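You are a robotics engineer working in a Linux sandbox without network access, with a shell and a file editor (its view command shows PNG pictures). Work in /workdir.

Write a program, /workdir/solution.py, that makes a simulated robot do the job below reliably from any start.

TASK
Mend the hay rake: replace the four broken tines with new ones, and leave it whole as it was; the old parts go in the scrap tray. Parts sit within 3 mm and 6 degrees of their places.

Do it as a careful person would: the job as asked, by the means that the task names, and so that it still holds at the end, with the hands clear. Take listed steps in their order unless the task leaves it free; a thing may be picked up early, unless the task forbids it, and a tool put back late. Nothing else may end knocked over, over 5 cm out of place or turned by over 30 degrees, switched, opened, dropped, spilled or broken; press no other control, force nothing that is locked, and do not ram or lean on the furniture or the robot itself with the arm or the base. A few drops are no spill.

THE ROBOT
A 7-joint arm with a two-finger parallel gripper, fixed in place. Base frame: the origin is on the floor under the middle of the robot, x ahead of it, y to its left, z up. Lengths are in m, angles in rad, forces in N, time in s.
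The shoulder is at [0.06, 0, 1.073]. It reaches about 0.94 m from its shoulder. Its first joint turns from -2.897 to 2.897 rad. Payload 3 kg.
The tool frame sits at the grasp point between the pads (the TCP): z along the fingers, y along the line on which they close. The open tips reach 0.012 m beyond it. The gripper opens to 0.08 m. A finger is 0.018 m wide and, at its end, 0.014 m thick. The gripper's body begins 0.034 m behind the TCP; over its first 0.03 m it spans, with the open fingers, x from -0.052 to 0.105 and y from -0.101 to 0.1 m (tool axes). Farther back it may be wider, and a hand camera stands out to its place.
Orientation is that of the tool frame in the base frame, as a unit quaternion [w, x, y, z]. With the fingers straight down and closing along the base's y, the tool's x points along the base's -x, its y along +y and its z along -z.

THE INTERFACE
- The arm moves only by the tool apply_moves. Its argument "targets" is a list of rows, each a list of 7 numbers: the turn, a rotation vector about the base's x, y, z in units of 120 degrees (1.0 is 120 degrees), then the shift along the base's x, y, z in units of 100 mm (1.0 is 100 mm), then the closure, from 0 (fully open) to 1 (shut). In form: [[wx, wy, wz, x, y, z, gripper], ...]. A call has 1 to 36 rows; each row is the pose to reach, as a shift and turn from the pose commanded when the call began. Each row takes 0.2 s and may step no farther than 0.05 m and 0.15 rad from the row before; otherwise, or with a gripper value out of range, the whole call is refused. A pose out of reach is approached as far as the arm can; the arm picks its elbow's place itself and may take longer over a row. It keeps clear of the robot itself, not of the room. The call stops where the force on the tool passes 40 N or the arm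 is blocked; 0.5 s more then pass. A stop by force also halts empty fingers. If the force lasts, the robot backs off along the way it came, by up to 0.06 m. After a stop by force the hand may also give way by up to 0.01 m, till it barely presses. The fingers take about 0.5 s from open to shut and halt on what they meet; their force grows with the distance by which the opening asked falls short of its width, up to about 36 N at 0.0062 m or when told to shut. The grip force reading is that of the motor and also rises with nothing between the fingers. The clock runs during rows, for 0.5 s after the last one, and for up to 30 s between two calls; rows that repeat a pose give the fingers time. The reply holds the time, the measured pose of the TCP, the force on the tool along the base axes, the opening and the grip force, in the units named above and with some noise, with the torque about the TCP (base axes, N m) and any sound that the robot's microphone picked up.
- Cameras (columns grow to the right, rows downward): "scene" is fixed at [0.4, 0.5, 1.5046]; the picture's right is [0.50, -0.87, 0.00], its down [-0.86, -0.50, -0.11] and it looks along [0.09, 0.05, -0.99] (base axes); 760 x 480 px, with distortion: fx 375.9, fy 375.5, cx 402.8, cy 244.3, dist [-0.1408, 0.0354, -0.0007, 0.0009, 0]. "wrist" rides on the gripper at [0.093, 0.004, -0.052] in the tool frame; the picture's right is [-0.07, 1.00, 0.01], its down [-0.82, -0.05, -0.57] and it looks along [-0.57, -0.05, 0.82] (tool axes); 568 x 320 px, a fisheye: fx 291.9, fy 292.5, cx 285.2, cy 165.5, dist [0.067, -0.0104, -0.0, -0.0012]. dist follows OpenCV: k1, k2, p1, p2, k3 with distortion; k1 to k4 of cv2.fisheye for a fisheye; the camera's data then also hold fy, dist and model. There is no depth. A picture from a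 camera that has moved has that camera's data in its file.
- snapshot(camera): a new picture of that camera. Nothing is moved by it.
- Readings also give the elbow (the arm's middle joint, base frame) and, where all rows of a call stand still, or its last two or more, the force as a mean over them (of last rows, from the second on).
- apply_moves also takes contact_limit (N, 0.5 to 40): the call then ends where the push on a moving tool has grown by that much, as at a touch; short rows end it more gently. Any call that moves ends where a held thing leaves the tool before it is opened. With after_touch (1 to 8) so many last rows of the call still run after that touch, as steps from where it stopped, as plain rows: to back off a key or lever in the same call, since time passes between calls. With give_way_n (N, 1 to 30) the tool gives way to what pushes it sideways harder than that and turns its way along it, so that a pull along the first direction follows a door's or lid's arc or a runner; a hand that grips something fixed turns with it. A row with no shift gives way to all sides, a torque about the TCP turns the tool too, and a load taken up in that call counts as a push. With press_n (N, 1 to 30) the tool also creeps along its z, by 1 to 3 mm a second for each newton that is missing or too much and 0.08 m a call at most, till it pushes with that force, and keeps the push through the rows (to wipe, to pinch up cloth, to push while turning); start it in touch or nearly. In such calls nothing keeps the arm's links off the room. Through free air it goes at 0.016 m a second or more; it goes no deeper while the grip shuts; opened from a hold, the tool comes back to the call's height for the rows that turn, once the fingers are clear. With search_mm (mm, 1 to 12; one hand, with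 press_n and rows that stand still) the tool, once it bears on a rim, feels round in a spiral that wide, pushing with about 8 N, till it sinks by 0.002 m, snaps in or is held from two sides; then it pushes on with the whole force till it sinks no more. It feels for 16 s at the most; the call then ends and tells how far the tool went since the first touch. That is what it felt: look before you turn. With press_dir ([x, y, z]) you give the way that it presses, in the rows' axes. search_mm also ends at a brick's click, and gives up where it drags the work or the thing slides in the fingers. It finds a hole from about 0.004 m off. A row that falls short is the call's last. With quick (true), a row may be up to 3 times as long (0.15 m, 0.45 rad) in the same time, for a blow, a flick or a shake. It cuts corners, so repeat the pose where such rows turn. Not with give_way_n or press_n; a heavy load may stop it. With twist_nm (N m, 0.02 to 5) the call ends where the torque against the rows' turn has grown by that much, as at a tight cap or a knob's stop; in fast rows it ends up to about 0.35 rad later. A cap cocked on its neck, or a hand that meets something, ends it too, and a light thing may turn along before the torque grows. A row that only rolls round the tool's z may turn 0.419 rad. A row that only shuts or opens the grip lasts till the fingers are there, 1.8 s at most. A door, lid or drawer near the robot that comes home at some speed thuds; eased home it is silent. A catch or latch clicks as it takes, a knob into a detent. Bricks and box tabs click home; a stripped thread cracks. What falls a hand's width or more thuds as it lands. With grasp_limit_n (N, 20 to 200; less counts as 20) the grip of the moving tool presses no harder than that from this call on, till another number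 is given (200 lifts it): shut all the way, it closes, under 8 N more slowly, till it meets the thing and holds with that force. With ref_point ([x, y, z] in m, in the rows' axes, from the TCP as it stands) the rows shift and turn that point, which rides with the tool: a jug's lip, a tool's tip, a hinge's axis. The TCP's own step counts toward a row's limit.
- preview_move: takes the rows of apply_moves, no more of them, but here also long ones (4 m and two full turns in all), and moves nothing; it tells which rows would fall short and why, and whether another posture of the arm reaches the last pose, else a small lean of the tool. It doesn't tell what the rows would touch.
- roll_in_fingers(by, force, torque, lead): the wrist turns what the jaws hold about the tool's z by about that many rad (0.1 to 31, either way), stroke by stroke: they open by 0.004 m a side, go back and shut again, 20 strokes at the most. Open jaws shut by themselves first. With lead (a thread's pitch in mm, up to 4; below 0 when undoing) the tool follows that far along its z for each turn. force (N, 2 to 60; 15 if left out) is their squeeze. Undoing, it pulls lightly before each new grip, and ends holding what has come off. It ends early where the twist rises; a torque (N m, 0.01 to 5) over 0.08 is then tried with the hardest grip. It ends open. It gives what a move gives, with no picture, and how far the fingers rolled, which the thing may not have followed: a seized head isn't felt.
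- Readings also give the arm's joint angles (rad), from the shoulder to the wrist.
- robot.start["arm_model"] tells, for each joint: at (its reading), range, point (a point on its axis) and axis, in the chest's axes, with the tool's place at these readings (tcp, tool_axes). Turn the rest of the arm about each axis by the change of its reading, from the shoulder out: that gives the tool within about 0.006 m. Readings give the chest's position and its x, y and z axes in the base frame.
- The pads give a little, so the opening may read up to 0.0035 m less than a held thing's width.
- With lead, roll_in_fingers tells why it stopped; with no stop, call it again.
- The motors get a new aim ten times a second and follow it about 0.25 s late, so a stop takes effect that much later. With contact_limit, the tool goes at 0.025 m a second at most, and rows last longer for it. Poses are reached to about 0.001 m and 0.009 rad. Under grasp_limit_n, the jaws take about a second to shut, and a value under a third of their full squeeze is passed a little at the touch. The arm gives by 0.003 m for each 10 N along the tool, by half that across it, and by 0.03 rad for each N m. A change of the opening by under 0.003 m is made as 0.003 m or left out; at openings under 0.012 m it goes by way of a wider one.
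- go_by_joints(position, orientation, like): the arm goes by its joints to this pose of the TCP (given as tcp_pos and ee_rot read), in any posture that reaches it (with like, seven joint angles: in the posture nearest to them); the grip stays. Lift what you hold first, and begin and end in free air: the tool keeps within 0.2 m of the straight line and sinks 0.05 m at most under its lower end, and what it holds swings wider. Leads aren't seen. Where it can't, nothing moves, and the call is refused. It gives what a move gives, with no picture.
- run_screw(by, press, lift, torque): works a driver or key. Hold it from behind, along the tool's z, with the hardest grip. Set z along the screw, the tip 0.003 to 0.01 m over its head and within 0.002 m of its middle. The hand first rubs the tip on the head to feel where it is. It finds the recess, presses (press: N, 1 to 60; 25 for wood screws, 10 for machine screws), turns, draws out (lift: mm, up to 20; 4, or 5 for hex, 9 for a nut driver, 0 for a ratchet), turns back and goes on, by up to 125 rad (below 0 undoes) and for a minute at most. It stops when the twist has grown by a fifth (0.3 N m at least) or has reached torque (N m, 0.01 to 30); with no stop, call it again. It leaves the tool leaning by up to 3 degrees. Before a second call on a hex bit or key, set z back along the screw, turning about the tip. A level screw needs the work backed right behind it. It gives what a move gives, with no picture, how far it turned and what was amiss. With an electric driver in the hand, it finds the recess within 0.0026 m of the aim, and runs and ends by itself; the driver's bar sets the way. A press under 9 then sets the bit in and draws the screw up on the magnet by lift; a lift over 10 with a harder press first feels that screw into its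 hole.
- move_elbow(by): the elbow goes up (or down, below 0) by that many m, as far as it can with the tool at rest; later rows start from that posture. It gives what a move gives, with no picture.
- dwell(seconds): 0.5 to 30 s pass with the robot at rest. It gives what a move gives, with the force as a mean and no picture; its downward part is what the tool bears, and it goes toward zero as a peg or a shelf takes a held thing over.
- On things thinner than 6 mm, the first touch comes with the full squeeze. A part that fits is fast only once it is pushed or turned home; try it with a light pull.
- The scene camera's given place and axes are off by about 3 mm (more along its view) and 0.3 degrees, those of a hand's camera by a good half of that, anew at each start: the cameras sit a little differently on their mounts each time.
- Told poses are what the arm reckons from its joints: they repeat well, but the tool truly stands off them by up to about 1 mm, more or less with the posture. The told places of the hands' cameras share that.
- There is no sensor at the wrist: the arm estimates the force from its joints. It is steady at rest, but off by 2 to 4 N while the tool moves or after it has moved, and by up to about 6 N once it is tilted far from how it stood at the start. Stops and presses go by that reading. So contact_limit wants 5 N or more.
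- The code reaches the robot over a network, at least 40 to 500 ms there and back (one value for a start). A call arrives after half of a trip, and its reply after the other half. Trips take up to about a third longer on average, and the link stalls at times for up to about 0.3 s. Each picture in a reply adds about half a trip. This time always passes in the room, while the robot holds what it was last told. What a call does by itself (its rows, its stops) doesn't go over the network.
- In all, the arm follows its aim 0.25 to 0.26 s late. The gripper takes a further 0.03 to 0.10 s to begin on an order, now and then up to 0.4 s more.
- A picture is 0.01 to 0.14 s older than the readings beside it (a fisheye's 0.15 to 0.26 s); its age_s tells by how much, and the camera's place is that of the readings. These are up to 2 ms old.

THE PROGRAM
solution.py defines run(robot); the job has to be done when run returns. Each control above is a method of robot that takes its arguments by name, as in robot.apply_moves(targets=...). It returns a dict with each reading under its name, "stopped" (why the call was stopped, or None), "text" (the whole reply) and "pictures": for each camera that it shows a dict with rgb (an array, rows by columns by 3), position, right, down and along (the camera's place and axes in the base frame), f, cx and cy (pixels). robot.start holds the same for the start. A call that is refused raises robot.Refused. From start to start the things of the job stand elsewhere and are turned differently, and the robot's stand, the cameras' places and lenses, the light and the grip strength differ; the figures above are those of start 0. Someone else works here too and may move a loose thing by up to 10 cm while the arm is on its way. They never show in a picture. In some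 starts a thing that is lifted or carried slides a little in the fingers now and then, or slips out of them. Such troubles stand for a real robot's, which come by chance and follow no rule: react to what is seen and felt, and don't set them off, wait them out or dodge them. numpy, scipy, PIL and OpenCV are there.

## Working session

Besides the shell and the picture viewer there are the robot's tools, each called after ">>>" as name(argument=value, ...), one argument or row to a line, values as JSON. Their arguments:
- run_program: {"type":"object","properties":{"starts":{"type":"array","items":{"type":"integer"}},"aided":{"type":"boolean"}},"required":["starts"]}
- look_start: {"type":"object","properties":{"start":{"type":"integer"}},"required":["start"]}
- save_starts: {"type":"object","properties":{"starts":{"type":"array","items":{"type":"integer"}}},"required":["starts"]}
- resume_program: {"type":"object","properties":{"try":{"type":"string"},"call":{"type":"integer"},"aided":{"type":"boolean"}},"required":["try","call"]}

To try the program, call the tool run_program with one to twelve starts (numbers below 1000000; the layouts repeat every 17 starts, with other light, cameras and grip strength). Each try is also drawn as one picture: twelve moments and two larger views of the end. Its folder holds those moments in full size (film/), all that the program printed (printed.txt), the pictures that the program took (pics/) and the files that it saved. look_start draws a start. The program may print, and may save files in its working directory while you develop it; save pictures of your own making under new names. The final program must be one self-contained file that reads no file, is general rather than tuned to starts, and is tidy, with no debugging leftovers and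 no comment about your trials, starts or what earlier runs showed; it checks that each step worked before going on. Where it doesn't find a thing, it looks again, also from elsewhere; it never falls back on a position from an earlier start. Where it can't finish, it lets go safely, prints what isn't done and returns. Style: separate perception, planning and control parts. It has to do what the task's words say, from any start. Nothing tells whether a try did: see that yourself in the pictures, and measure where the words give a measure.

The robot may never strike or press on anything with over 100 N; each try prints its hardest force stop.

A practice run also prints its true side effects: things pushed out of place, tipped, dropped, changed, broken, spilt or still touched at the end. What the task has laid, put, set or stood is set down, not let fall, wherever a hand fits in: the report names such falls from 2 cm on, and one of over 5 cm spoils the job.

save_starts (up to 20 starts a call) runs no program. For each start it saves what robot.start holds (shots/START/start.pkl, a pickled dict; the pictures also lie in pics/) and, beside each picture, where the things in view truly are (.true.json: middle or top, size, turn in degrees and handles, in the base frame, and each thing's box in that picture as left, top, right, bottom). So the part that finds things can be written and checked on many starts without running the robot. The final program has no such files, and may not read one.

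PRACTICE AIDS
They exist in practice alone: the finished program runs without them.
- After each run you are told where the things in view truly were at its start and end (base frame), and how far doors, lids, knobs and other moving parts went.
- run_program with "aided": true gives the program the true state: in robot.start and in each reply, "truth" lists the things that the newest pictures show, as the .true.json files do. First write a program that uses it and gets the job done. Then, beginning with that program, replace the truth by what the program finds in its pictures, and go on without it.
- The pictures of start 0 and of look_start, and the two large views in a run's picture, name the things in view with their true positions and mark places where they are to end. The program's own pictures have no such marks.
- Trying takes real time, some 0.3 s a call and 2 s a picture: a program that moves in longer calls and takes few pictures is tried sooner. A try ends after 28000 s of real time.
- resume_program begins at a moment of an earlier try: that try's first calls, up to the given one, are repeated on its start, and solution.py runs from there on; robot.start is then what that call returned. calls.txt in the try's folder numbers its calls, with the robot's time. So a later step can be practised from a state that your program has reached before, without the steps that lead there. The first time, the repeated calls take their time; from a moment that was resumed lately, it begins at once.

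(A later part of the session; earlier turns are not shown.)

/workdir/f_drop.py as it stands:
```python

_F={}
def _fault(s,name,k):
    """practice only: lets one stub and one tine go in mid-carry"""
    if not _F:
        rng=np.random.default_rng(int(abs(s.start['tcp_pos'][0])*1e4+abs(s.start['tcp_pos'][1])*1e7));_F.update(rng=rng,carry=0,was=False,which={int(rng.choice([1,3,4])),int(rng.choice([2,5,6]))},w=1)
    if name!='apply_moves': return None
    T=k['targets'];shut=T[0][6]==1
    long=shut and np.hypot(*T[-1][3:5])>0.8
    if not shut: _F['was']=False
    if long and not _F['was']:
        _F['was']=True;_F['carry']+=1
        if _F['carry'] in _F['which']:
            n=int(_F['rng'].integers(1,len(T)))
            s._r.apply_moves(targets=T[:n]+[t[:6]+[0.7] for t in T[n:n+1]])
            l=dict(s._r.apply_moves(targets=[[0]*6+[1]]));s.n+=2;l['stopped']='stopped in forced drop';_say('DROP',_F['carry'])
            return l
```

>>> run_program(
  starts=[205,206,207,208],
)

```text
start 205: the program ran to its end; ended at 1082 s after 726 calls; force stops 0; side effects: hr broken2 was dropped, not set down; picture: runs/017_start205/film.png
truly, at the start (base frame, m): tine middle [0.215, 0.76, 0.819], turned -45.0 degrees; tine middle [0.437, 0.373, 0.805], turned 41.0 degrees; tine middle [0.27, 0.704, 0.819], turned -45.0 degrees; tine middle [0.297, 0.676, 0.819], turned -45.0 degrees; tine middle [0.473, 0.352, 0.805], turned 126.0 degrees; tine middle [0.509, 0.33, 0.805], turned 83.0 degrees; tine middle [0.38, 0.592, 0.819], turned -45.0 degrees; tine middle [0.407, 0.565, 0.819], turned -45.0 degrees; tine middle [0.435, 0.537, 0.819], turned -45.0 degrees; tine middle [0.545, 0.309, 0.805], turned -177.0 degrees; tine middle [0.49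, 0.481, 0.819], turned -45.0 degrees; tine middle [0.517, 0.453, 0.819], turned -45.0 degrees; broken tine middle [0.242, 0.732, 0.8], turned -45.0 degrees; broken tine middle [0.325, 0.648, 0.8], turned -45.0 degrees; broken tine middle [0.352, 0.62, 0.8], turned -45.0 degrees; broken tine middle [0.462, 0.509, 0.8], turned -45.0 degrees
truly, at the end (base frame, m): tine middle [0.215, 0.76, 0.819], turned -45.0 degrees; tine middle [0.352, 0.62, 0.819], turned 80.0 degrees; tine middle [0.27, 0.704, 0.819], turned -45.0 degrees; tine middle [0.297, 0.676, 0.819], turned -45.0 degrees; tine middle [0.325, 0.648, 0.819], turned -178.0 degrees; tine middle [0.242, 0.732, 0.819], turned 151.0 degrees; tine middle [0.38, 0.592, 0.819], turned -45.0 degrees; tine middle [0.407, 0.565, 0.819], turned -45.0 degrees; tine middle [0.435, 0.537, 0.819], turned -45.0 degrees; tine middle [0.445, 0.42, 0.754], turned -130.0 degrees; tine middle [0.49, 0.481, 0.819], turned -45.0 degrees; tine middle [0.517, 0.453, 0.819], turned -45.0 degrees; broken tine middle [0.065, 0.656, 0.758], turned 56.0 degrees; broken tine middle [0.21, 0.672, 0.754], turned 71.0 degrees; broken tine middle [0.026, 0.702, 0.758], turned 116.0 degrees; broken tine middle [0.041, 0.686, 0.758], turned 117.0 degrees
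Stopped: the hand cannot get at the fallen part.
Not done: seat 10 is empty; only 3 old parts were seen in the tray.
pecks 3 snaps 3 troubles ["Slipped('a part slipped out of the fingers')", "Trouble('the hand cannot get at the fallen part')"]

start 206: the program ran to its end; ended at 1488 s after 996 calls; force stops 0; side effects: none; picture: runs/017_start206/film.png
truly, at the start (base frame, m): tine middle [0.395, 0.677, 0.823], turned -59.0 degrees; tine middle [0.438, 0.321, 0.81], turned 130.0 degrees; tine middle [0.437, 0.606, 0.823], turned -59.0 degrees; tine middle [0.459, 0.57, 0.823], turned -59.0 degrees; tine middle [0.456, 0.28, 0.81], turned -156.0 degrees; tine middle [0.474, 0.24, 0.81], turned 10.0 degrees; tine middle [0.522, 0.464, 0.823], turned -59.0 degrees; tine middle [0.543, 0.428, 0.823], turned -59.0 degrees; tine middle [0.564, 0.393, 0.823], turned -59.0 degrees; tine middle [0.492, 0.199, 0.81], turned -57.0 degrees; tine middle [0.607, 0.322, 0.823], turned -59.0 degrees; tine middle [0.628, 0.286, 0.823], turned -59.0 degrees; broken tine middle [0.416, 0.642, 0.803], turned -59.0 degrees; broken tine middle [0.48, 0.535, 0.803], turned -59.0 degrees; broken tine middle [0.501, 0.499, 0.803], turned -59.0 degrees; broken tine middle [0.586, 0.357, 0.803], turned -59.0 degrees
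truly, at the end (base frame, m): tine middle [0.395, 0.677, 0.823], turned -59.0 degrees; tine middle [0.437, 0.5, 0.756], turned 179.0 degrees; tine middle [0.437, 0.606, 0.823], turned -59.0 degrees; tine middle [0.459, 0.57, 0.823], turned -59.0 degrees; tine middle [0.416, 0.642, 0.823], turned -142.0 degrees; tine middle [0.48, 0.535, 0.823], turned 23.0 degrees; tine middle [0.522, 0.464, 0.823], turned -59.0 degrees; tine middle [0.543, 0.428, 0.823], turned -59.0 degrees; tine middle [0.564, 0.393, 0.823], turned -59.0 degrees; tine middle [0.501, 0.499, 0.823], turned -12.0 degrees; tine middle [0.607, 0.322, 0.823], turned -59.0 degrees; tine middle [0.628, 0.286, 0.823], turned -59.0 degrees; broken tine middle [0.372, 0.465, 0.76], turned 53.0 degrees; broken tine middle [0.293, 0.489, 0.76], turned -179.0 degrees; broken tine middle [0.375, 0.503, 0.76], turned 98.0 degrees; broken tine middle [0.323, 0.493, 0.76], turned 8.0 degrees
Stopped: the fallen part is nowhere to be seen.
Not done: seat 10 is empty.
pecks 3 snaps 3 troubles ["Slipped('a part slipped out of the fingers')", "Trouble('the fallen part is nowhere to be seen')", "Trouble('the hand did not get where it should')"]

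start 207: the program ran to its end; ended at 1168 s after 667 calls; force stops 0; side effects: hr broken3 was dropped, not set down; picture: runs/017_start207/film.png
truly, at the start (base frame, m): tine middle [0.189, 0.732, 0.814], turned -46.0 degrees; tine middle [0.364, 0.332, 0.801], turned -88.0 degrees; tine middle [0.243, 0.677, 0.814], turned -46.0 degrees; tine middle [0.27, 0.649, 0.814], turned -46.0 degrees; tine middle [0.383, 0.295, 0.801], turned 42.0 degrees; tine middle [0.401, 0.257, 0.801], turned -37.0 degrees; tine middle [0.351, 0.565, 0.814], turned -46.0 degrees; tine middle [0.378, 0.537, 0.814], turned -46.0 degrees; tine middle [0.405, 0.51, 0.814], turned -46.0 degrees; tine middle [0.419, 0.22, 0.801], turned 18.0 degrees; tine middle [0.459, 0.454, 0.814], turned -46.0 degrees; tine middle [0.486, 0.426, 0.814], turned -46.0 degrees; broken tine middle [0.216, 0.705, 0.795], turned -46.0 degrees; broken tine middle [0.297, 0.621, 0.795], turned -46.0 degrees; broken tine middle [0.324, 0.593, 0.795], turned -46.0 degrees; broken tine middle [0.432, 0.482, 0.795], turned -46.0 degrees
truly, at the end (base frame, m): tine middle [0.189, 0.732, 0.814], turned -46.0 degrees; tine middle [0.216, 0.705, 0.814], turned -66.0 degrees; tine middle [0.243, 0.677, 0.814], turned -46.0 degrees; tine middle [0.27, 0.649, 0.814], turned -46.0 degrees; tine middle [0.297, 0.621, 0.814], turned 67.0 degrees; tine middle [0.345, 0.502, 0.751], turned 13.0 degrees; tine middle [0.351, 0.565, 0.814], turned -46.0 degrees; tine middle [0.378, 0.537, 0.814], turned -46.0 degrees; tine middle [0.405, 0.51, 0.814], turned -46.0 degrees; tine middle [0.324, 0.593, 0.814], turned 75.0 degrees; tine middle [0.459, 0.454, 0.814], turned -46.0 degrees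; tine middle [0.486, 0.426, 0.814], turned -46.0 degrees; broken tine middle [0.165, 0.564, 0.754], turned 28.0 degrees; broken tine middle [0.13, 0.603, 0.754], turned 134.0 degrees; broken tine middle [0.235, 0.625, 0.751], turned 23.0 degrees; broken tine middle [0.194, 0.56, 0.754], turned 48.0 degrees
Stopped: the hand cannot get at the fallen part.
Not done: seat 10 is empty; only 3 old parts were seen in the tray.
pecks 3 snaps 3 troubles ["Slipped('a part slipped out of the fingers')", "Trouble('the hand cannot get at the fallen part')", "Trouble('the hand did not get where it should')"]

start 208: the program ran to its end; ended at 1152 s after 678 calls; force stops 0; side effects: none; picture: runs/017_start208/film.png
truly, at the start (base frame, m): tine middle [0.318, 0.79, 0.807], turned -51.0 degrees; tine middle [0.446, 0.432, 0.794], turned -152.0 degrees; tine middle [0.368, 0.727, 0.807], turned -51.0 degrees; tine middle [0.393, 0.696, 0.807], turned -51.0 degrees; tine middle [0.459, 0.39, 0.794], turned 2.0 degrees; tine middle [0.471, 0.349, 0.794], turned 172.0 degrees; tine middle [0.469, 0.601, 0.807], turned -51.0 degrees; tine middle [0.494, 0.57, 0.807], turned -51.0 degrees; tine middle [0.519, 0.538, 0.807], turned -51.0 degrees; tine middle [0.484, 0.307, 0.794], turned -128.0 degrees; tine middle [0.57, 0.475, 0.807], turned -51.0 degrees; tine middle [0.595, 0.444, 0.807], turned -51.0 degrees; broken tine middle [0.343, 0.759, 0.788], turned -51.0 degrees; broken tine middle [0.418, 0.664, 0.788], turned -51.0 degrees; broken tine middle [0.444, 0.633, 0.788], turned -51.0 degrees; broken tine middle [0.544, 0.507, 0.788], turned -51.0 degrees
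truly, at the end (base frame, m): tine middle [0.318, 0.79, 0.807], turned -51.0 degrees; tine middle [0.276, 0.733, 0.741], turned 34.0 degrees; tine middle [0.368, 0.727, 0.807], turned -51.0 degrees; tine middle [0.393, 0.696, 0.807], turned -51.0 degrees; tine middle [0.272, 0.795, 0.741], turned 68.0 degrees; tine middle [0.343, 0.759, 0.807], turned -162.0 degrees; tine middle [0.469, 0.601, 0.807], turned -51.0 degrees; tine middle [0.494, 0.57, 0.807], turned -51.0 degrees; tine middle [0.519, 0.538, 0.807], turned -51.0 degrees; tine middle [0.418, 0.664, 0.807], turned -85.0 degrees; tine middle [0.57, 0.475, 0.807], turned -51.0 degrees; tine middle [0.595, 0.444, 0.807], turned -51.0 degrees; broken tine middle [0.229, 0.656, 0.745], turned 172.0 degrees; broken tine middle [0.207, 0.621, 0.745], turned 51.0 degrees; broken tine middle [0.263, 0.658, 0.745], turned 171.0 degrees; broken tine middle [0.544, 0.507, 0.788], turned -51.0 degrees
Stopped: the hand cannot get at the fallen part.
Not done: seat 6 is empty; seat 10 still holds its stub; only 3 old parts were seen in the tray.
pecks 2 snaps 2 troubles ["Slipped('a part slipped out of the fingers')", "Trouble('the hand cannot get at the fallen part')"]
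```

```bash
cd /workdir && for s in 205 206 207 208; do echo == $s; awk '/>> pick_up/{n++} n==1' runs/017_start$s/trace.txt | grep -E "find_rods|dbg|locate_ly|!!" | head -7 | sed -e 's/arr([0-9, ]*) //; s/\[\[[^>]*\]\] True/../' | cut -c1-170; grep -m1 -B3 "did not get" runs/017_start$s/trace.txt | cut -c1-160; done
```

```text
== 205
  = find_rods V56 0.7553 True -> [] (0.1s)
  = find_rods V57 0.7553 True -> [[0.4828 0.3898 0.4069 0.4519]] (0.1s)
  = find_rods V58 0.7553 True -> [[0.4829 0.389  0.4068 0.4519]] (0.1s)
  = find_rods V59 0.7553 True -> [[0.4831 0.3886 0.4062 0.4519]] (0.1s)
PRINT dbg lying [0.4063 0.4521 0.7546] [0.4833 0.3886 0.755 ] 0.09979776168198255
PRINT dbg fits 2.840604449524702 3.1069581097555874
  = locate_lying [V58,V59] .. 0.9789 0.7493 -> Part(True [0.4827 0.389  0.7552] [-0.7714  0.6363 -0.    ] 0.0984) (0.0s)
== 206
  = find_rods V58 0.7570 True -> [[0.4404 0.5322 0.4359 0.4472]] (0.1s)
  = find_rods V59 0.7570 True -> [] (0.1s)
  = find_rods V60 0.7570 True -> [[0.4382 0.5524 0.4363 0.4473]] (0.1s)
  = find_rods V61 0.7570 True -> [[0.4414 0.5401 0.4369 0.4471]] (0.1s)
  = find_rods V62 0.7570 True -> [] (0.1s)
  = find_rods V63 0.7570 True -> [[0.4383 0.5515 0.4357 0.4474]] (0.1s)
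  = find_rods V64 0.7570 True -> [[0.4354 0.4947 0.4371 0.4475],[0.4376 0.5516 0.4375 0.5026]] (0.1s)
DROP 4
   #138 apply 14 223.4 [0.4279, 0.5451, 0.9577] F [-1.9, 2.0, 1.4] w 0.0118 g 24.7  STOP forced drop
   #139 dwell 0 224.7 [0.4279, 0.5451, 0.9577] F [-1.9, 2.0, 1.4] w 0.0118 g 25.0  
!! find_tray Trouble('the hand did not get where it should')
== 207
  = find_rods V57 0.7524 True -> [[0.334  0.5481 0.3567 0.454 ],[0.2241 0.6511 0.246  0.5992]] (0.1s)
  = find_rods V58 0.7524 True -> [[0.3339 0.548  0.3561 0.4546]] (0.1s)
  = find_rods V59 0.7524 True -> [[0.3346 0.5401 0.3566 0.4551]] (0.1s)
PRINT dbg lying [0.3564 0.4546 0.7513] [0.3335 0.5471 0.7547] 0.0952462090100505
PRINT dbg fits 3.018032223170019 2.7405220165144986
  = locate_lying [V58,V59] .. 0.9704 0.7464 -> Part(True [0.3566 0.4535 0.753 ] [-0.2398  0.9708  0.    ] 0.0975) (0.0s)
!! plan_pick_up Trouble('the hand cannot get at the fallen part')
   #364 apply 1 636.6 [0.3757, 0.2444, 0.9236] F [0.0, 1.1, 0.1] w 0.08 g 0.0  
   #365 snap V68
   #366 apply 16 638.7 [0.3064, 0.3368, 0.9514] F [-0.5, 0.1, 0.0] w 0.08 g 0.0  
!! find_block Trouble('the hand did not get where it should')
== 208
  = find_rods V58 0.7421 True -> [[0.2872 0.7231 0.2469 0.7756],[0.3056 0.7782 0.2256 0.8141]] (0.1s)
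  = find_rods V59 0.7421 True -> [[0.2872 0.7237 0.2468 0.7751],[0.3029 0.7807 0.2246 0.8144]] (0.1s)
  = find_rods V60 0.7421 True -> [[0.1329 0.479  0.1059 0.5197],[0.2986 0.7051 0.2475 0.7755],[0.2964 0.7818 0.225  0.8149]] (0.1s)
PRINT dbg lying [0.2462 0.7766 0.7406] [0.3012 0.7033 0.7466] 0.09183814125241019
PRINT dbg fits 2.179044411772849 2.466279691847742
  = locate_lying [V59,V60] .. 1.0085 0.7361 -> Part(True [0.3041 0.6994 0.7436] [-0.6002  0.7999 -0.    ] 0.1014) (0.0s)
!! plan_pick_up Trouble('the hand cannot get at the fallen part')
```

```bash
cd /workdir && cat build.sh && wc -l src/*.py f_drop.py src/f_drop.py 2>/dev/null; cat src/a_head.py src/c_plan.py
```

```text
#!/bin/bash
cd /workdir
if [ "$1" = final ]; then cat src/[a-e]_*.py | grep -v '#DBG' > solution.py; else cat src/[a-e]_*.py $2 src/z_dbg.py > solution.py; fi
python3 -c "import solution"
  124 src/a_head.py
  446 src/b_perc.py
  328 src/c_plan.py
  146 src/d_ctrl.py
  421 src/e_job.py
   61 src/z_dbg.py
   17 f_drop.py
 1543 total
"""Mend the hay rake: pull the broken tines, lay them in the scrap tray, press new ones in.

The file has four parts: perception (pictures -> places), planning (places -> poses of the
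hand), control (poses -> calls of the robot) and the job, which strings them together.
"""
from dataclasses import dataclass, field, replace

import cv2
import numpy as np
from scipy.ndimage import gaussian_filter1d, uniform_filter1d
from scipy.optimize import least_squares
from scipy.spatial import cKDTree
from scipy.spatial.transform import Rotation

# Sizes of the parts (m) for a rake whose seats are PITCH apart; all scale with the measured pitch.
SEATS, PITCH = 12, 0.040
SPARES, SPARE_PITCH = 4, 0.0429
BAR_SIZE = (0.510, 0.030, 0.036)
BLOCK_SIZE = (0.180, 0.042, 0.024)
TINE_LENGTH, TINE_RADIUS = 0.1005, 0.006
TENON_LENGTH, TENON_RADIUS = 0.016, 0.0044
STUB_LENGTH, STUB_SOLID = 0.062, 0.050      # with and without its splinters
SPARE_FOOT = 0.0065                         # a spare's foot over the table
TRAY_FLOOR, TRAY_RIM = 0.004, 0.030
LEAFLET_HEIGHT, LEAFLET_LEAN = 0.26, np.radians(22)
BENCH_HEIGHT = 0.745                        # where the search begins; the true height is measured

UP = np.array([0.0, 0.0, 1.0])


class Trouble(Exception):
    """A step did not work."""


class Slipped(Trouble):
    """The held part has left the fingers."""

    def __init__(self, part):
        super().__init__("a part slipped out of the fingers")
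        self.part = part


def unit(v):
    return v / np.linalg.norm(v, axis=-1, keepdims=True)


def heading(angle):
    return np.array([np.cos(angle), np.sin(angle), 0.0])


def bearing(v):
    return np.arctan2(v[1], v[0])


def wrap(angle):
    return (angle + np.pi) % (2 * np.pi) - np.pi


def at_height(point, z):
    return np.array([point[0], point[1], z])


def tine_radius(height, scale):
    """Radius of a whole tine at these heights over its foot."""
    stations = [0, TENON_LENGTH, TENON_LENGTH + 0.001, 0.074, 0.088, TINE_LENGTH]
    radii = [TENON_RADIUS, TENON_RADIUS, TINE_RADIUS, 0.0057, 0.0045, 0.0017]
    return scale * np.interp(np.asarray(height) / scale, stations, radii)


@dataclass
class Pose:
    """A place and attitude of the tool in the base frame."""
    p: np.ndarray
    R: np.ndarray

    def shifted(self, by):
        return Pose(self.p + by, self.R)

    def to_base(self, points):
        return points @ self.R.T + self.p

    def to_tool(self, points):
        return (points - self.p) @ self.R


@dataclass
class Part:
    """A new tine or a stub, in the base frame or, while it is held, in the tool frame."""
    whole: bool
    foot: np.ndarray
    axis: np.ndarray
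    length: float

    @property
    def ends(self):
        return np.array([self.foot, self.foot + self.length * self.axis])

    def in_tool(self, pose):
        return replace(self, foot=pose.to_tool(self.foot), axis=self.axis @ pose.R)

    def in_base(self, pose):
        return replace(self, foot=pose.to_base(self.foot), axis=pose.R @ self.axis)


@dataclass
class Row:
    """A row of upright seats; `centre` is its middle at the level of the tines' feet."""
    centre: np.ndarray
    angle: float
    pitch: float
    count: int

    @property
    def along(self):
        return heading(self.angle)

    @property
    def across(self):
        return heading(self.angle + np.pi / 2)

    def seat(self, i):
        return self.centre + (i - (self.count - 1) / 2) * self.pitch * self.along




# ======================================================================================
# Planning
# ======================================================================================

WIDE, NARROW = 0.080, 0.021     # openings of the fingers: to look, and to go between tines
SHOULDER = np.array([0.06, 0.0, 1.073])
FINGERS_DOWN = np.diag([-1.0, 1.0, -1.0])

# The hand as boxes in the tool frame, each by its lowest and highest corner.
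PALM = ((-0.019, -0.101, -0.050), (0.019, 0.101, -0.034))
HAND = [PALM,
        ((-0.023, -0.101, -0.065), (0.023, 0.101, -0.050)),
        ((-0.027, -0.101, -0.085), (0.027, 0.101, -0.065)),
        ((-0.032, -0.101, -0.125), (0.032, 0.101, -0.085)),
        ((-0.052, -0.017, -0.083), (0.000, 0.017, -0.044)),     # housing on its back
        ((0.077, -0.022, -0.087), (0.117, 0.022, -0.045)),      # camera
        ((0.000, -0.010, -0.100), (0.090, 0.010, -0.068)),      # camera's bracket
        ((-0.046, -0.085, -0.160), (0.046, 0.046, -0.105)),     # flange
        ((-0.052, -0.052, -0.280), (0.052, 0.052, -0.160))]     # wrist


def finger_boxes(opening):
    slices = [(-0.006, 0.012, 0.0, 0.0165, 0.009), (-0.012, -0.006, 0.003, 0.0205, 0.0095),
              (-0.018, -0.012, 0.003, 0.0235, 0.010), (-0.034, -0.018, 0.003, 0.026, 0.0105)]
    boxes = []
    for z0, z1, inner, outer, half in slices:
        boxes.append(((-half, opening / 2 + inner, z0), (half, opening / 2 + outer, z1)))
        boxes.append(((-half, -opening / 2 - outer, z0), (half, -opening / 2 - inner, z1)))
    return boxes


def hand_corners(opening):
    return np.array([[box[i][0], box[j][1], box[k][2]] for box in HAND + finger_boxes(opening)
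                     for i in (0, 1) for j in (0, 1) for k in (0, 1)])


def balls(points, radius):
    points = np.reshape(points, (-1, 3))
    return np.column_stack([points, np.broadcast_to(radius, len(points))])


@dataclass
class Site:
    """What is known of the things on the table."""
    rake: Row
    seats: list                                     # per seat: "whole", "loose", "stub" or "empty"
    leaflet: np.ndarray = field(default_factory=lambda: np.zeros((0, 3)))
    tray: Tray = None
    litter: np.ndarray = field(default_factory=lambda: np.zeros((0, 3)))
    block: Row = None
    spares: list = field(default_factory=list)      # the block's seats that hold a tine

    @property
    def scale(self):
        return self.rake.pitch / PITCH

    @property
    def bar_top(self):
        return self.rake.centre[2] + TENON_LENGTH * self.scale

    @property
    def table(self):
        return self.bar_top - BAR_SIZE[2] * self.scale

    @property
    def tips(self):
        return self.rake.centre[2] + TINE_LENGTH * self.scale

    def mouth(self, seat):
        return at_height(self.rake.seat(seat), self.bar_top)

    def seats_with(self, state):
        return [i for i, found in enumerate(self.seats) if found == state]

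    def standing(self, foot, whole):
        return Part(whole, foot, UP, (TINE_LENGTH if whole else STUB_LENGTH) * self.scale)

    def obstacles(self, without=None):
        """Everything on the table as balls (x, y, z, radius), but for the tine at `without`."""
        rake, scale = self.rake, self.scale
        standing = [(rake.seat(i), state) for i, state in enumerate(self.seats) if state != "empty"]
        standing += [(self.block.seat(i), "whole") for i in self.spares]
        found = []
        for foot, state in standing:
            if without is None or np.linalg.norm((foot - without)[:2]) > 0.015:
                heights = np.arange((STUB_LENGTH - 0.005 if state == "stub" else TINE_LENGTH - 0.002) * scale,
                                    TENON_LENGTH, -0.003)
                found.append(balls(foot + heights[:, None] * UP, tine_radius(heights, scale)))
        under_top = at_height(rake.centre, self.bar_top - 0.007)
        found.append(balls(level_grid(under_top, rake.angle, BAR_SIZE[0] * scale / 2, 0.008, 0.008), 0.008))
        for sign in (1, -1):
            clamp = under_top + sign * 4 * rake.pitch * rake.along
            found.append(balls(level_grid(clamp, rake.angle, 0.008, 0.024, 0.008), 0.008))
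            found.append(balls(level_grid(at_height(clamp, self.table), rake.angle, 0.008, 0.048, 0.008), 0.009))
        for rise in np.arange(0, LEAFLET_HEIGHT, 0.015):
            found.append(balls(self.leaflet + rise * (UP + np.tan(LEAFLET_LEAN) * rake.across), 0.008))
        if self.block:
            top = at_height(self.block.centre, self.table + BLOCK_SIZE[2] - 0.008)
            found.append(balls(level_grid(top, self.block.angle, 0.085, 0.015, 0.01), 0.010))
        if self.tray:
            tray = self.tray
            a, b = heading(tray.angle) * tray.length / 2, heading(tray.angle + np.pi / 2) * tray.width / 2
            t = np.linspace(-1, 1, 24)[:, None]
            rim = tray.centre + np.concatenate([a + t * b, -a + t * b, b + t * a, -b + t * a])
            found += [balls(rim + z * UP, 0.007) for z in (TRAY_RIM - 0.006, TRAY_RIM / 2)]
        return np.concatenate(found)


def clearance(pose, opening, obstacles, floor):
    """The least distance of the hand from the obstacles and from the level `floor`."""
    least = pose.to_base(hand_corners(opening))[:, 2].min() - floor
    points = pose.to_tool(obstacles[:, :3])
    near = np.all((points > (-0.09, -0.14, -0.32)) & (points < (0.155, 0.14, 0.05)), axis=1)
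    if near.any():
        boxes = np.array(HAND + finger_boxes(opening))
        out = np.maximum(boxes[:, 0] - points[near, None], points[near, None] - boxes[:, 1])
        gaps = np.linalg.norm(np.maximum(out, 0), axis=-1) + np.minimum(out.max(-1), 0)
        least = min(least, (gaps.min(1) - obstacles[near, 3]).min())
    return least


def attitude(yaw, lean=0.0, roll=0.0):
    """The hand with its camera facing `yaw`; with lean > 0 the fingers point that way too."""
    return Rotation.from_euler("ZXY", [yaw, roll, -lean]).as_matrix() @ FINGERS_DOWN


def tilt_and_yaw(pose):
    """Splits an attitude into a tilt (a rotation vector) and a yaw within the wrist's range."""
    normal = np.cross(-UP, pose.R[:, 2])
    tilt = normal / np.sinc(np.arctan2(np.linalg.norm(normal), -pose.R[2, 2]) / np.pi)
    yaw = bearing(Rotation.from_rotvec(-tilt).apply(-pose.R[:, 0]))
    middle = bearing(pose.p - SHOULDER) + np.pi / 4
    return tilt, middle + wrap(yaw - middle)


def wrist_turn(pose):
    """How far the hand is turned from facing away from the shoulder."""
    return tilt_and_yaw(pose)[1] - bearing(pose.p - SHOULDER)


def overreach(pose):
    """About how far (m) the pose lies beyond what the arm reaches with its elbow bent and its wrist in range."""
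    to_shoulder = SHOULDER - (pose.p - 0.207 * pose.R[:, 2])
    axial = to_shoulder @ pose.R[:, 2]
    stretch = np.hypot(axial, np.sqrt(to_shoulder @ to_shoulder - axial ** 2) - 0.088)
    forearm = np.arccos(min((0.393 ** 2 + stretch ** 2 - 0.327 ** 2) / (2 * 0.393 * stretch), 1.0)) + 0.212
    bend, turn = np.arccos(-axial / stretch) - forearm, wrist_turn(pose)
    return max(0.0, stretch - 0.69, 0.25 - stretch, 0.1 * max(-0.4 - bend, bend - 2.55, -1.8 - turn, turn - 3.35))


def reachable(pose):
    return overreach(pose) < 0.005


def raised(pose, level, opening, held=None):
    """The pose, lifted as far as needed to keep the hand and its load above `level`."""
    points = hand_corners(opening)
    if held:
        points = np.concatenate([points, held.ends, [held.foot - 0.015 * held.axis]])
    return pose.shifted(max(0.0, level - pose.to_base(points)[:, 2].min()) * UP)


def between(start, goal, step=0.035, turn=0.11):
    """Poses in even steps from `start` (left out) to `goal`."""
    (tilt0, yaw0), (tilt1, yaw1) = tilt_and_yaw(start), tilt_and_yaw(goal)
    angle = np.hypot(np.linalg.norm(tilt1 - tilt0), yaw1 - yaw0)
    count = int(max(np.linalg.norm(goal.p - start.p) / step, angle / turn)) + 1
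    return [Pose(start.p + t * (goal.p - start.p),
                 Rotation.from_rotvec(tilt0 + t * (tilt1 - tilt0)).as_matrix() @ attitude(yaw0 + t * (yaw1 - yaw0)))
            for t in np.arange(1, count + 1) / count]


def plan_route(site, start, goal, opening, held):
    """A way over the tines: its first pose is straight above `start`, its last above `goal`."""
    obstacles = site.obstacles()
    for level in site.tips + np.arange(0.012, 0.2, 0.03):
        first, last = raised(start, level, opening, held), raised(goal, level, opening, held)
        way = [first] + [raised(pose, level, opening, held) for pose in between(first, last)]
        if all(clearance(pose, opening, obstacles, site.table) > 0.008 for pose in way):
            break
    return way


def plan_look(site, camera, target, yaw, distance, lean=0.0, roll=0.0):
    """A free pose from which the camera sees `target`, as near to the wished one as can be."""
    place, sight = camera
    obstacles = site.obstacles()
    outward = wrap(bearing(target - SHOULDER) - yaw)
    options = sorted(((more, swing, farther) for more in np.arange(0, 0.8, 0.08) for swing in (0, 0.3, 0.6, 1)
                      for farther in (0, 0.02, 0.05, 0.1)), key=lambda o: o[0] + o[1] + 4 * o[2])
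    for more, swing, farther in options:
        R = attitude(yaw + swing * outward, lean + more, roll)
        pose = raised(Pose(target - R @ (place + (distance + farther) * sight), R), site.tips + 0.013, WIDE)
        if reachable(pose) and clearance(pose, WIDE, obstacles, site.table) > 0.011:
            return pose
    raise Trouble("there is no free place to look from")


def strain(site, pose, held=None):
    """The most that the arm overreaches on its way down to the pose."""
    return max(overreach(pose), overreach(raised(pose, site.tips + 0.012, NARROW, held)))


def roomiest(site, poses, obstacles, enough, held=None):
    """Of these poses the one with the most room (up to `enough`) and the least contortion: (merit, pose)."""
    best = (-np.inf, None)
    for pose in poses:
        excess = strain(site, pose, held)
        if excess < 0.012:
            room = min(clearance(pose, NARROW, obstacles, site.table), enough)
            merit = room - 0.6 * excess - 0.002 * (1 + pose.R[2, 2]) - 0.0003 * abs(wrist_turn(pose))
            if merit > best[0]:
                best = (merit, pose)
    return best


def grips_round(point, lean, step=3):
    """Poses that have `point` in the middle of the pads, from all sides."""
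    turned = [attitude(yaw, lean) for yaw in np.radians(np.arange(0, 360, step))]
    return [Pose(point - 0.004 * R[:, 2], R) for R in turned]


def plan_stub_grip(site, seat):
    """Upright and askew between the neighbours if the arm reaches that, else leaning in from the front."""
    foot = site.rake.seat(seat)
    obstacles = site.obstacles(without=foot)
    top = foot + STUB_SOLID * site.scale * UP
    poses = grips_round(top - 0.007 * UP, 0.0, step=1)
    for lean in np.radians([-50, -55, -60, -65]):
        for yaw in site.rake.angle - np.pi / 2 + np.radians([-6, -3, 0, 3, 6]):
            R = attitude(yaw, lean)
            poses.append(Pose(top - 0.009 * UP - 0.005 * R[:, 2], R))
    merit, pose = roomiest(site, poses, obstacles, 0.006)
    if merit < -0.003:
        raise Trouble(f"the hand does not fit in at seat {seat + 1}")
    return pose


def grip_height(site, lean):
    """Where a standing tine is held, over its foot: as low as the palm allows."""
    return TINE_LENGTH * site.scale - 0.032 + 0.02 * abs(np.sin(lean))


def best_seating(site, foot, held):
    """The roomiest pose in which the held tine stands upright with its foot at `foot`: (merit, pose)."""
    lean = np.arctan2(-held.axis[0], -held.axis[2])
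    turned = [attitude(yaw, lean) for yaw in np.radians(np.arange(0, 360, 2))]
    poses = [Pose(foot - R @ held.foot, R) for R in turned]
    return roomiest(site, poses, site.obstacles(without=foot), 0.008, held)


def plan_tine_grip(site, tine, seat):
    """A grip on the standing tine with which it can also be set into `seat`."""
    obstacles = site.obstacles(without=tine.foot)
    best = (-0.002, None)
    for lean in np.radians([0, 6, 12, 18, -12, -18, 24, -24]):
        merit, pose = roomiest(site, grips_round(tine.foot + grip_height(site, lean) * UP, lean), obstacles, 0.007)
        if merit > best[0]:
            merit = min(merit, best_seating(site, site.rake.seat(seat), tine.in_tool(pose))[0])
        if merit > best[0]:
            best = (merit, pose)
        if best[0] > 0.0035:
            break
    if best[1] is None:
        raise Trouble(f"no grip on the new tine suits seat {seat + 1}")
    return best[1]


def plan_seating(site, foot, held):
    merit, pose = best_seating(site, foot, held)
    if merit < -0.005:
        raise Trouble("the hand has no room to set the tine")
    return pose


def plan_pick_up(site, part, seat):
    """A grip on a lying part; for a tine, one that leans enough to stand it in `seat` afterwards."""
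    obstacles = site.obstacles()
    point = part.foot + 0.66 * part.length * part.axis
    floor = part.ends[:, 2].min() - TINE_RADIUS * site.scale
    best = (-0.003, None)
    for yaw in bearing(part.axis) + np.array([0, np.pi]):
        for lean in np.radians(np.arange(-60, 26, 5)):
            R = attitude(yaw, lean)
            pose = raised(Pose(point - 0.004 * R[:, 2], R), floor + 0.001, NARROW)
            merit = min(clearance(pose, NARROW, obstacles, -np.inf), 0.004) - strain(site, pose) - 0.001 * abs(lean)
            if part.whole and merit > best[0]:
                merit = min(merit, best_seating(site, site.rake.seat(seat), part.in_tool(pose))[0])
            if merit > best[0]:
                best = (merit, pose)
    if best[1] is None:
        raise Trouble("the hand cannot get at the fallen part")
    return best[1]


def peck_offsets():
    """Where to try for a hole, from the aim outward in rings."""
    return [np.zeros(3)] + [0.0013 * ring * heading(i * np.pi / 3 / ring) for ring in (1, 2, 3) for i in range(6 * ring)]


def plan_laying(site, held, area, floor, litter):
    """A pose that puts the held part as flat as can be on the level `floor` within `area`, clear of the litter."""
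    spots = level_grid(at_height(area.centre, floor), area.angle,
                       area.length / 2 - 0.035, area.width / 2 - 0.025, 0.012).reshape(-1, 3)
    others = cKDTree(litter[:, :2])
    options = []
    for yaw in area.angle + np.radians(np.arange(0, 360, 15)):
        for lean in np.radians(np.arange(-60, 35, 5)):
            R = attitude(yaw, lean)
            low, high = sorted(held.ends @ R.T, key=lambda end: end[2])
            run = at_height(high - low, 0)
            if np.linalg.norm(run) < 0.2 * held.length:
                continue
            lying = spots[:, None] + np.linspace(-0.5, 0.5, 5)[:, None] * held.length * unit(run)
            crowding = 0.025 - np.minimum(others.query(lying[..., :2], distance_upper_bound=0.025)[0].min(1), 0.025)
            costs = (max((high - low)[2] / 2, 0.016) + 0.002 * (1 + R[2, 2]) + 0.25 * crowding
                     + 0.02 * np.linalg.norm(spots - area.centre, axis=1)
                     + 0.0005 * abs(wrist_turn(Pose(area.centre, R))))
            options += [(costs[i], Pose(lying[i, 0] + TENON_RADIUS * UP - low, R))
                        for i in np.flatnonzero(area.holds(lying, -0.014).all(1))]
    obstacles = site.obstacles()
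    obstacles = obstacles[np.linalg.norm((obstacles[:, :3] - area.centre)[:, :2], axis=1) < 0.4]
    for _, pose in sorted(options, key=lambda option: option[0]):
        if clearance(pose, NARROW, obstacles, floor + 0.008) > 0.006 and strain(site, pose, held) < 0.005:
            return pose
    raise Trouble("the hand has no room to lay the part down")
```

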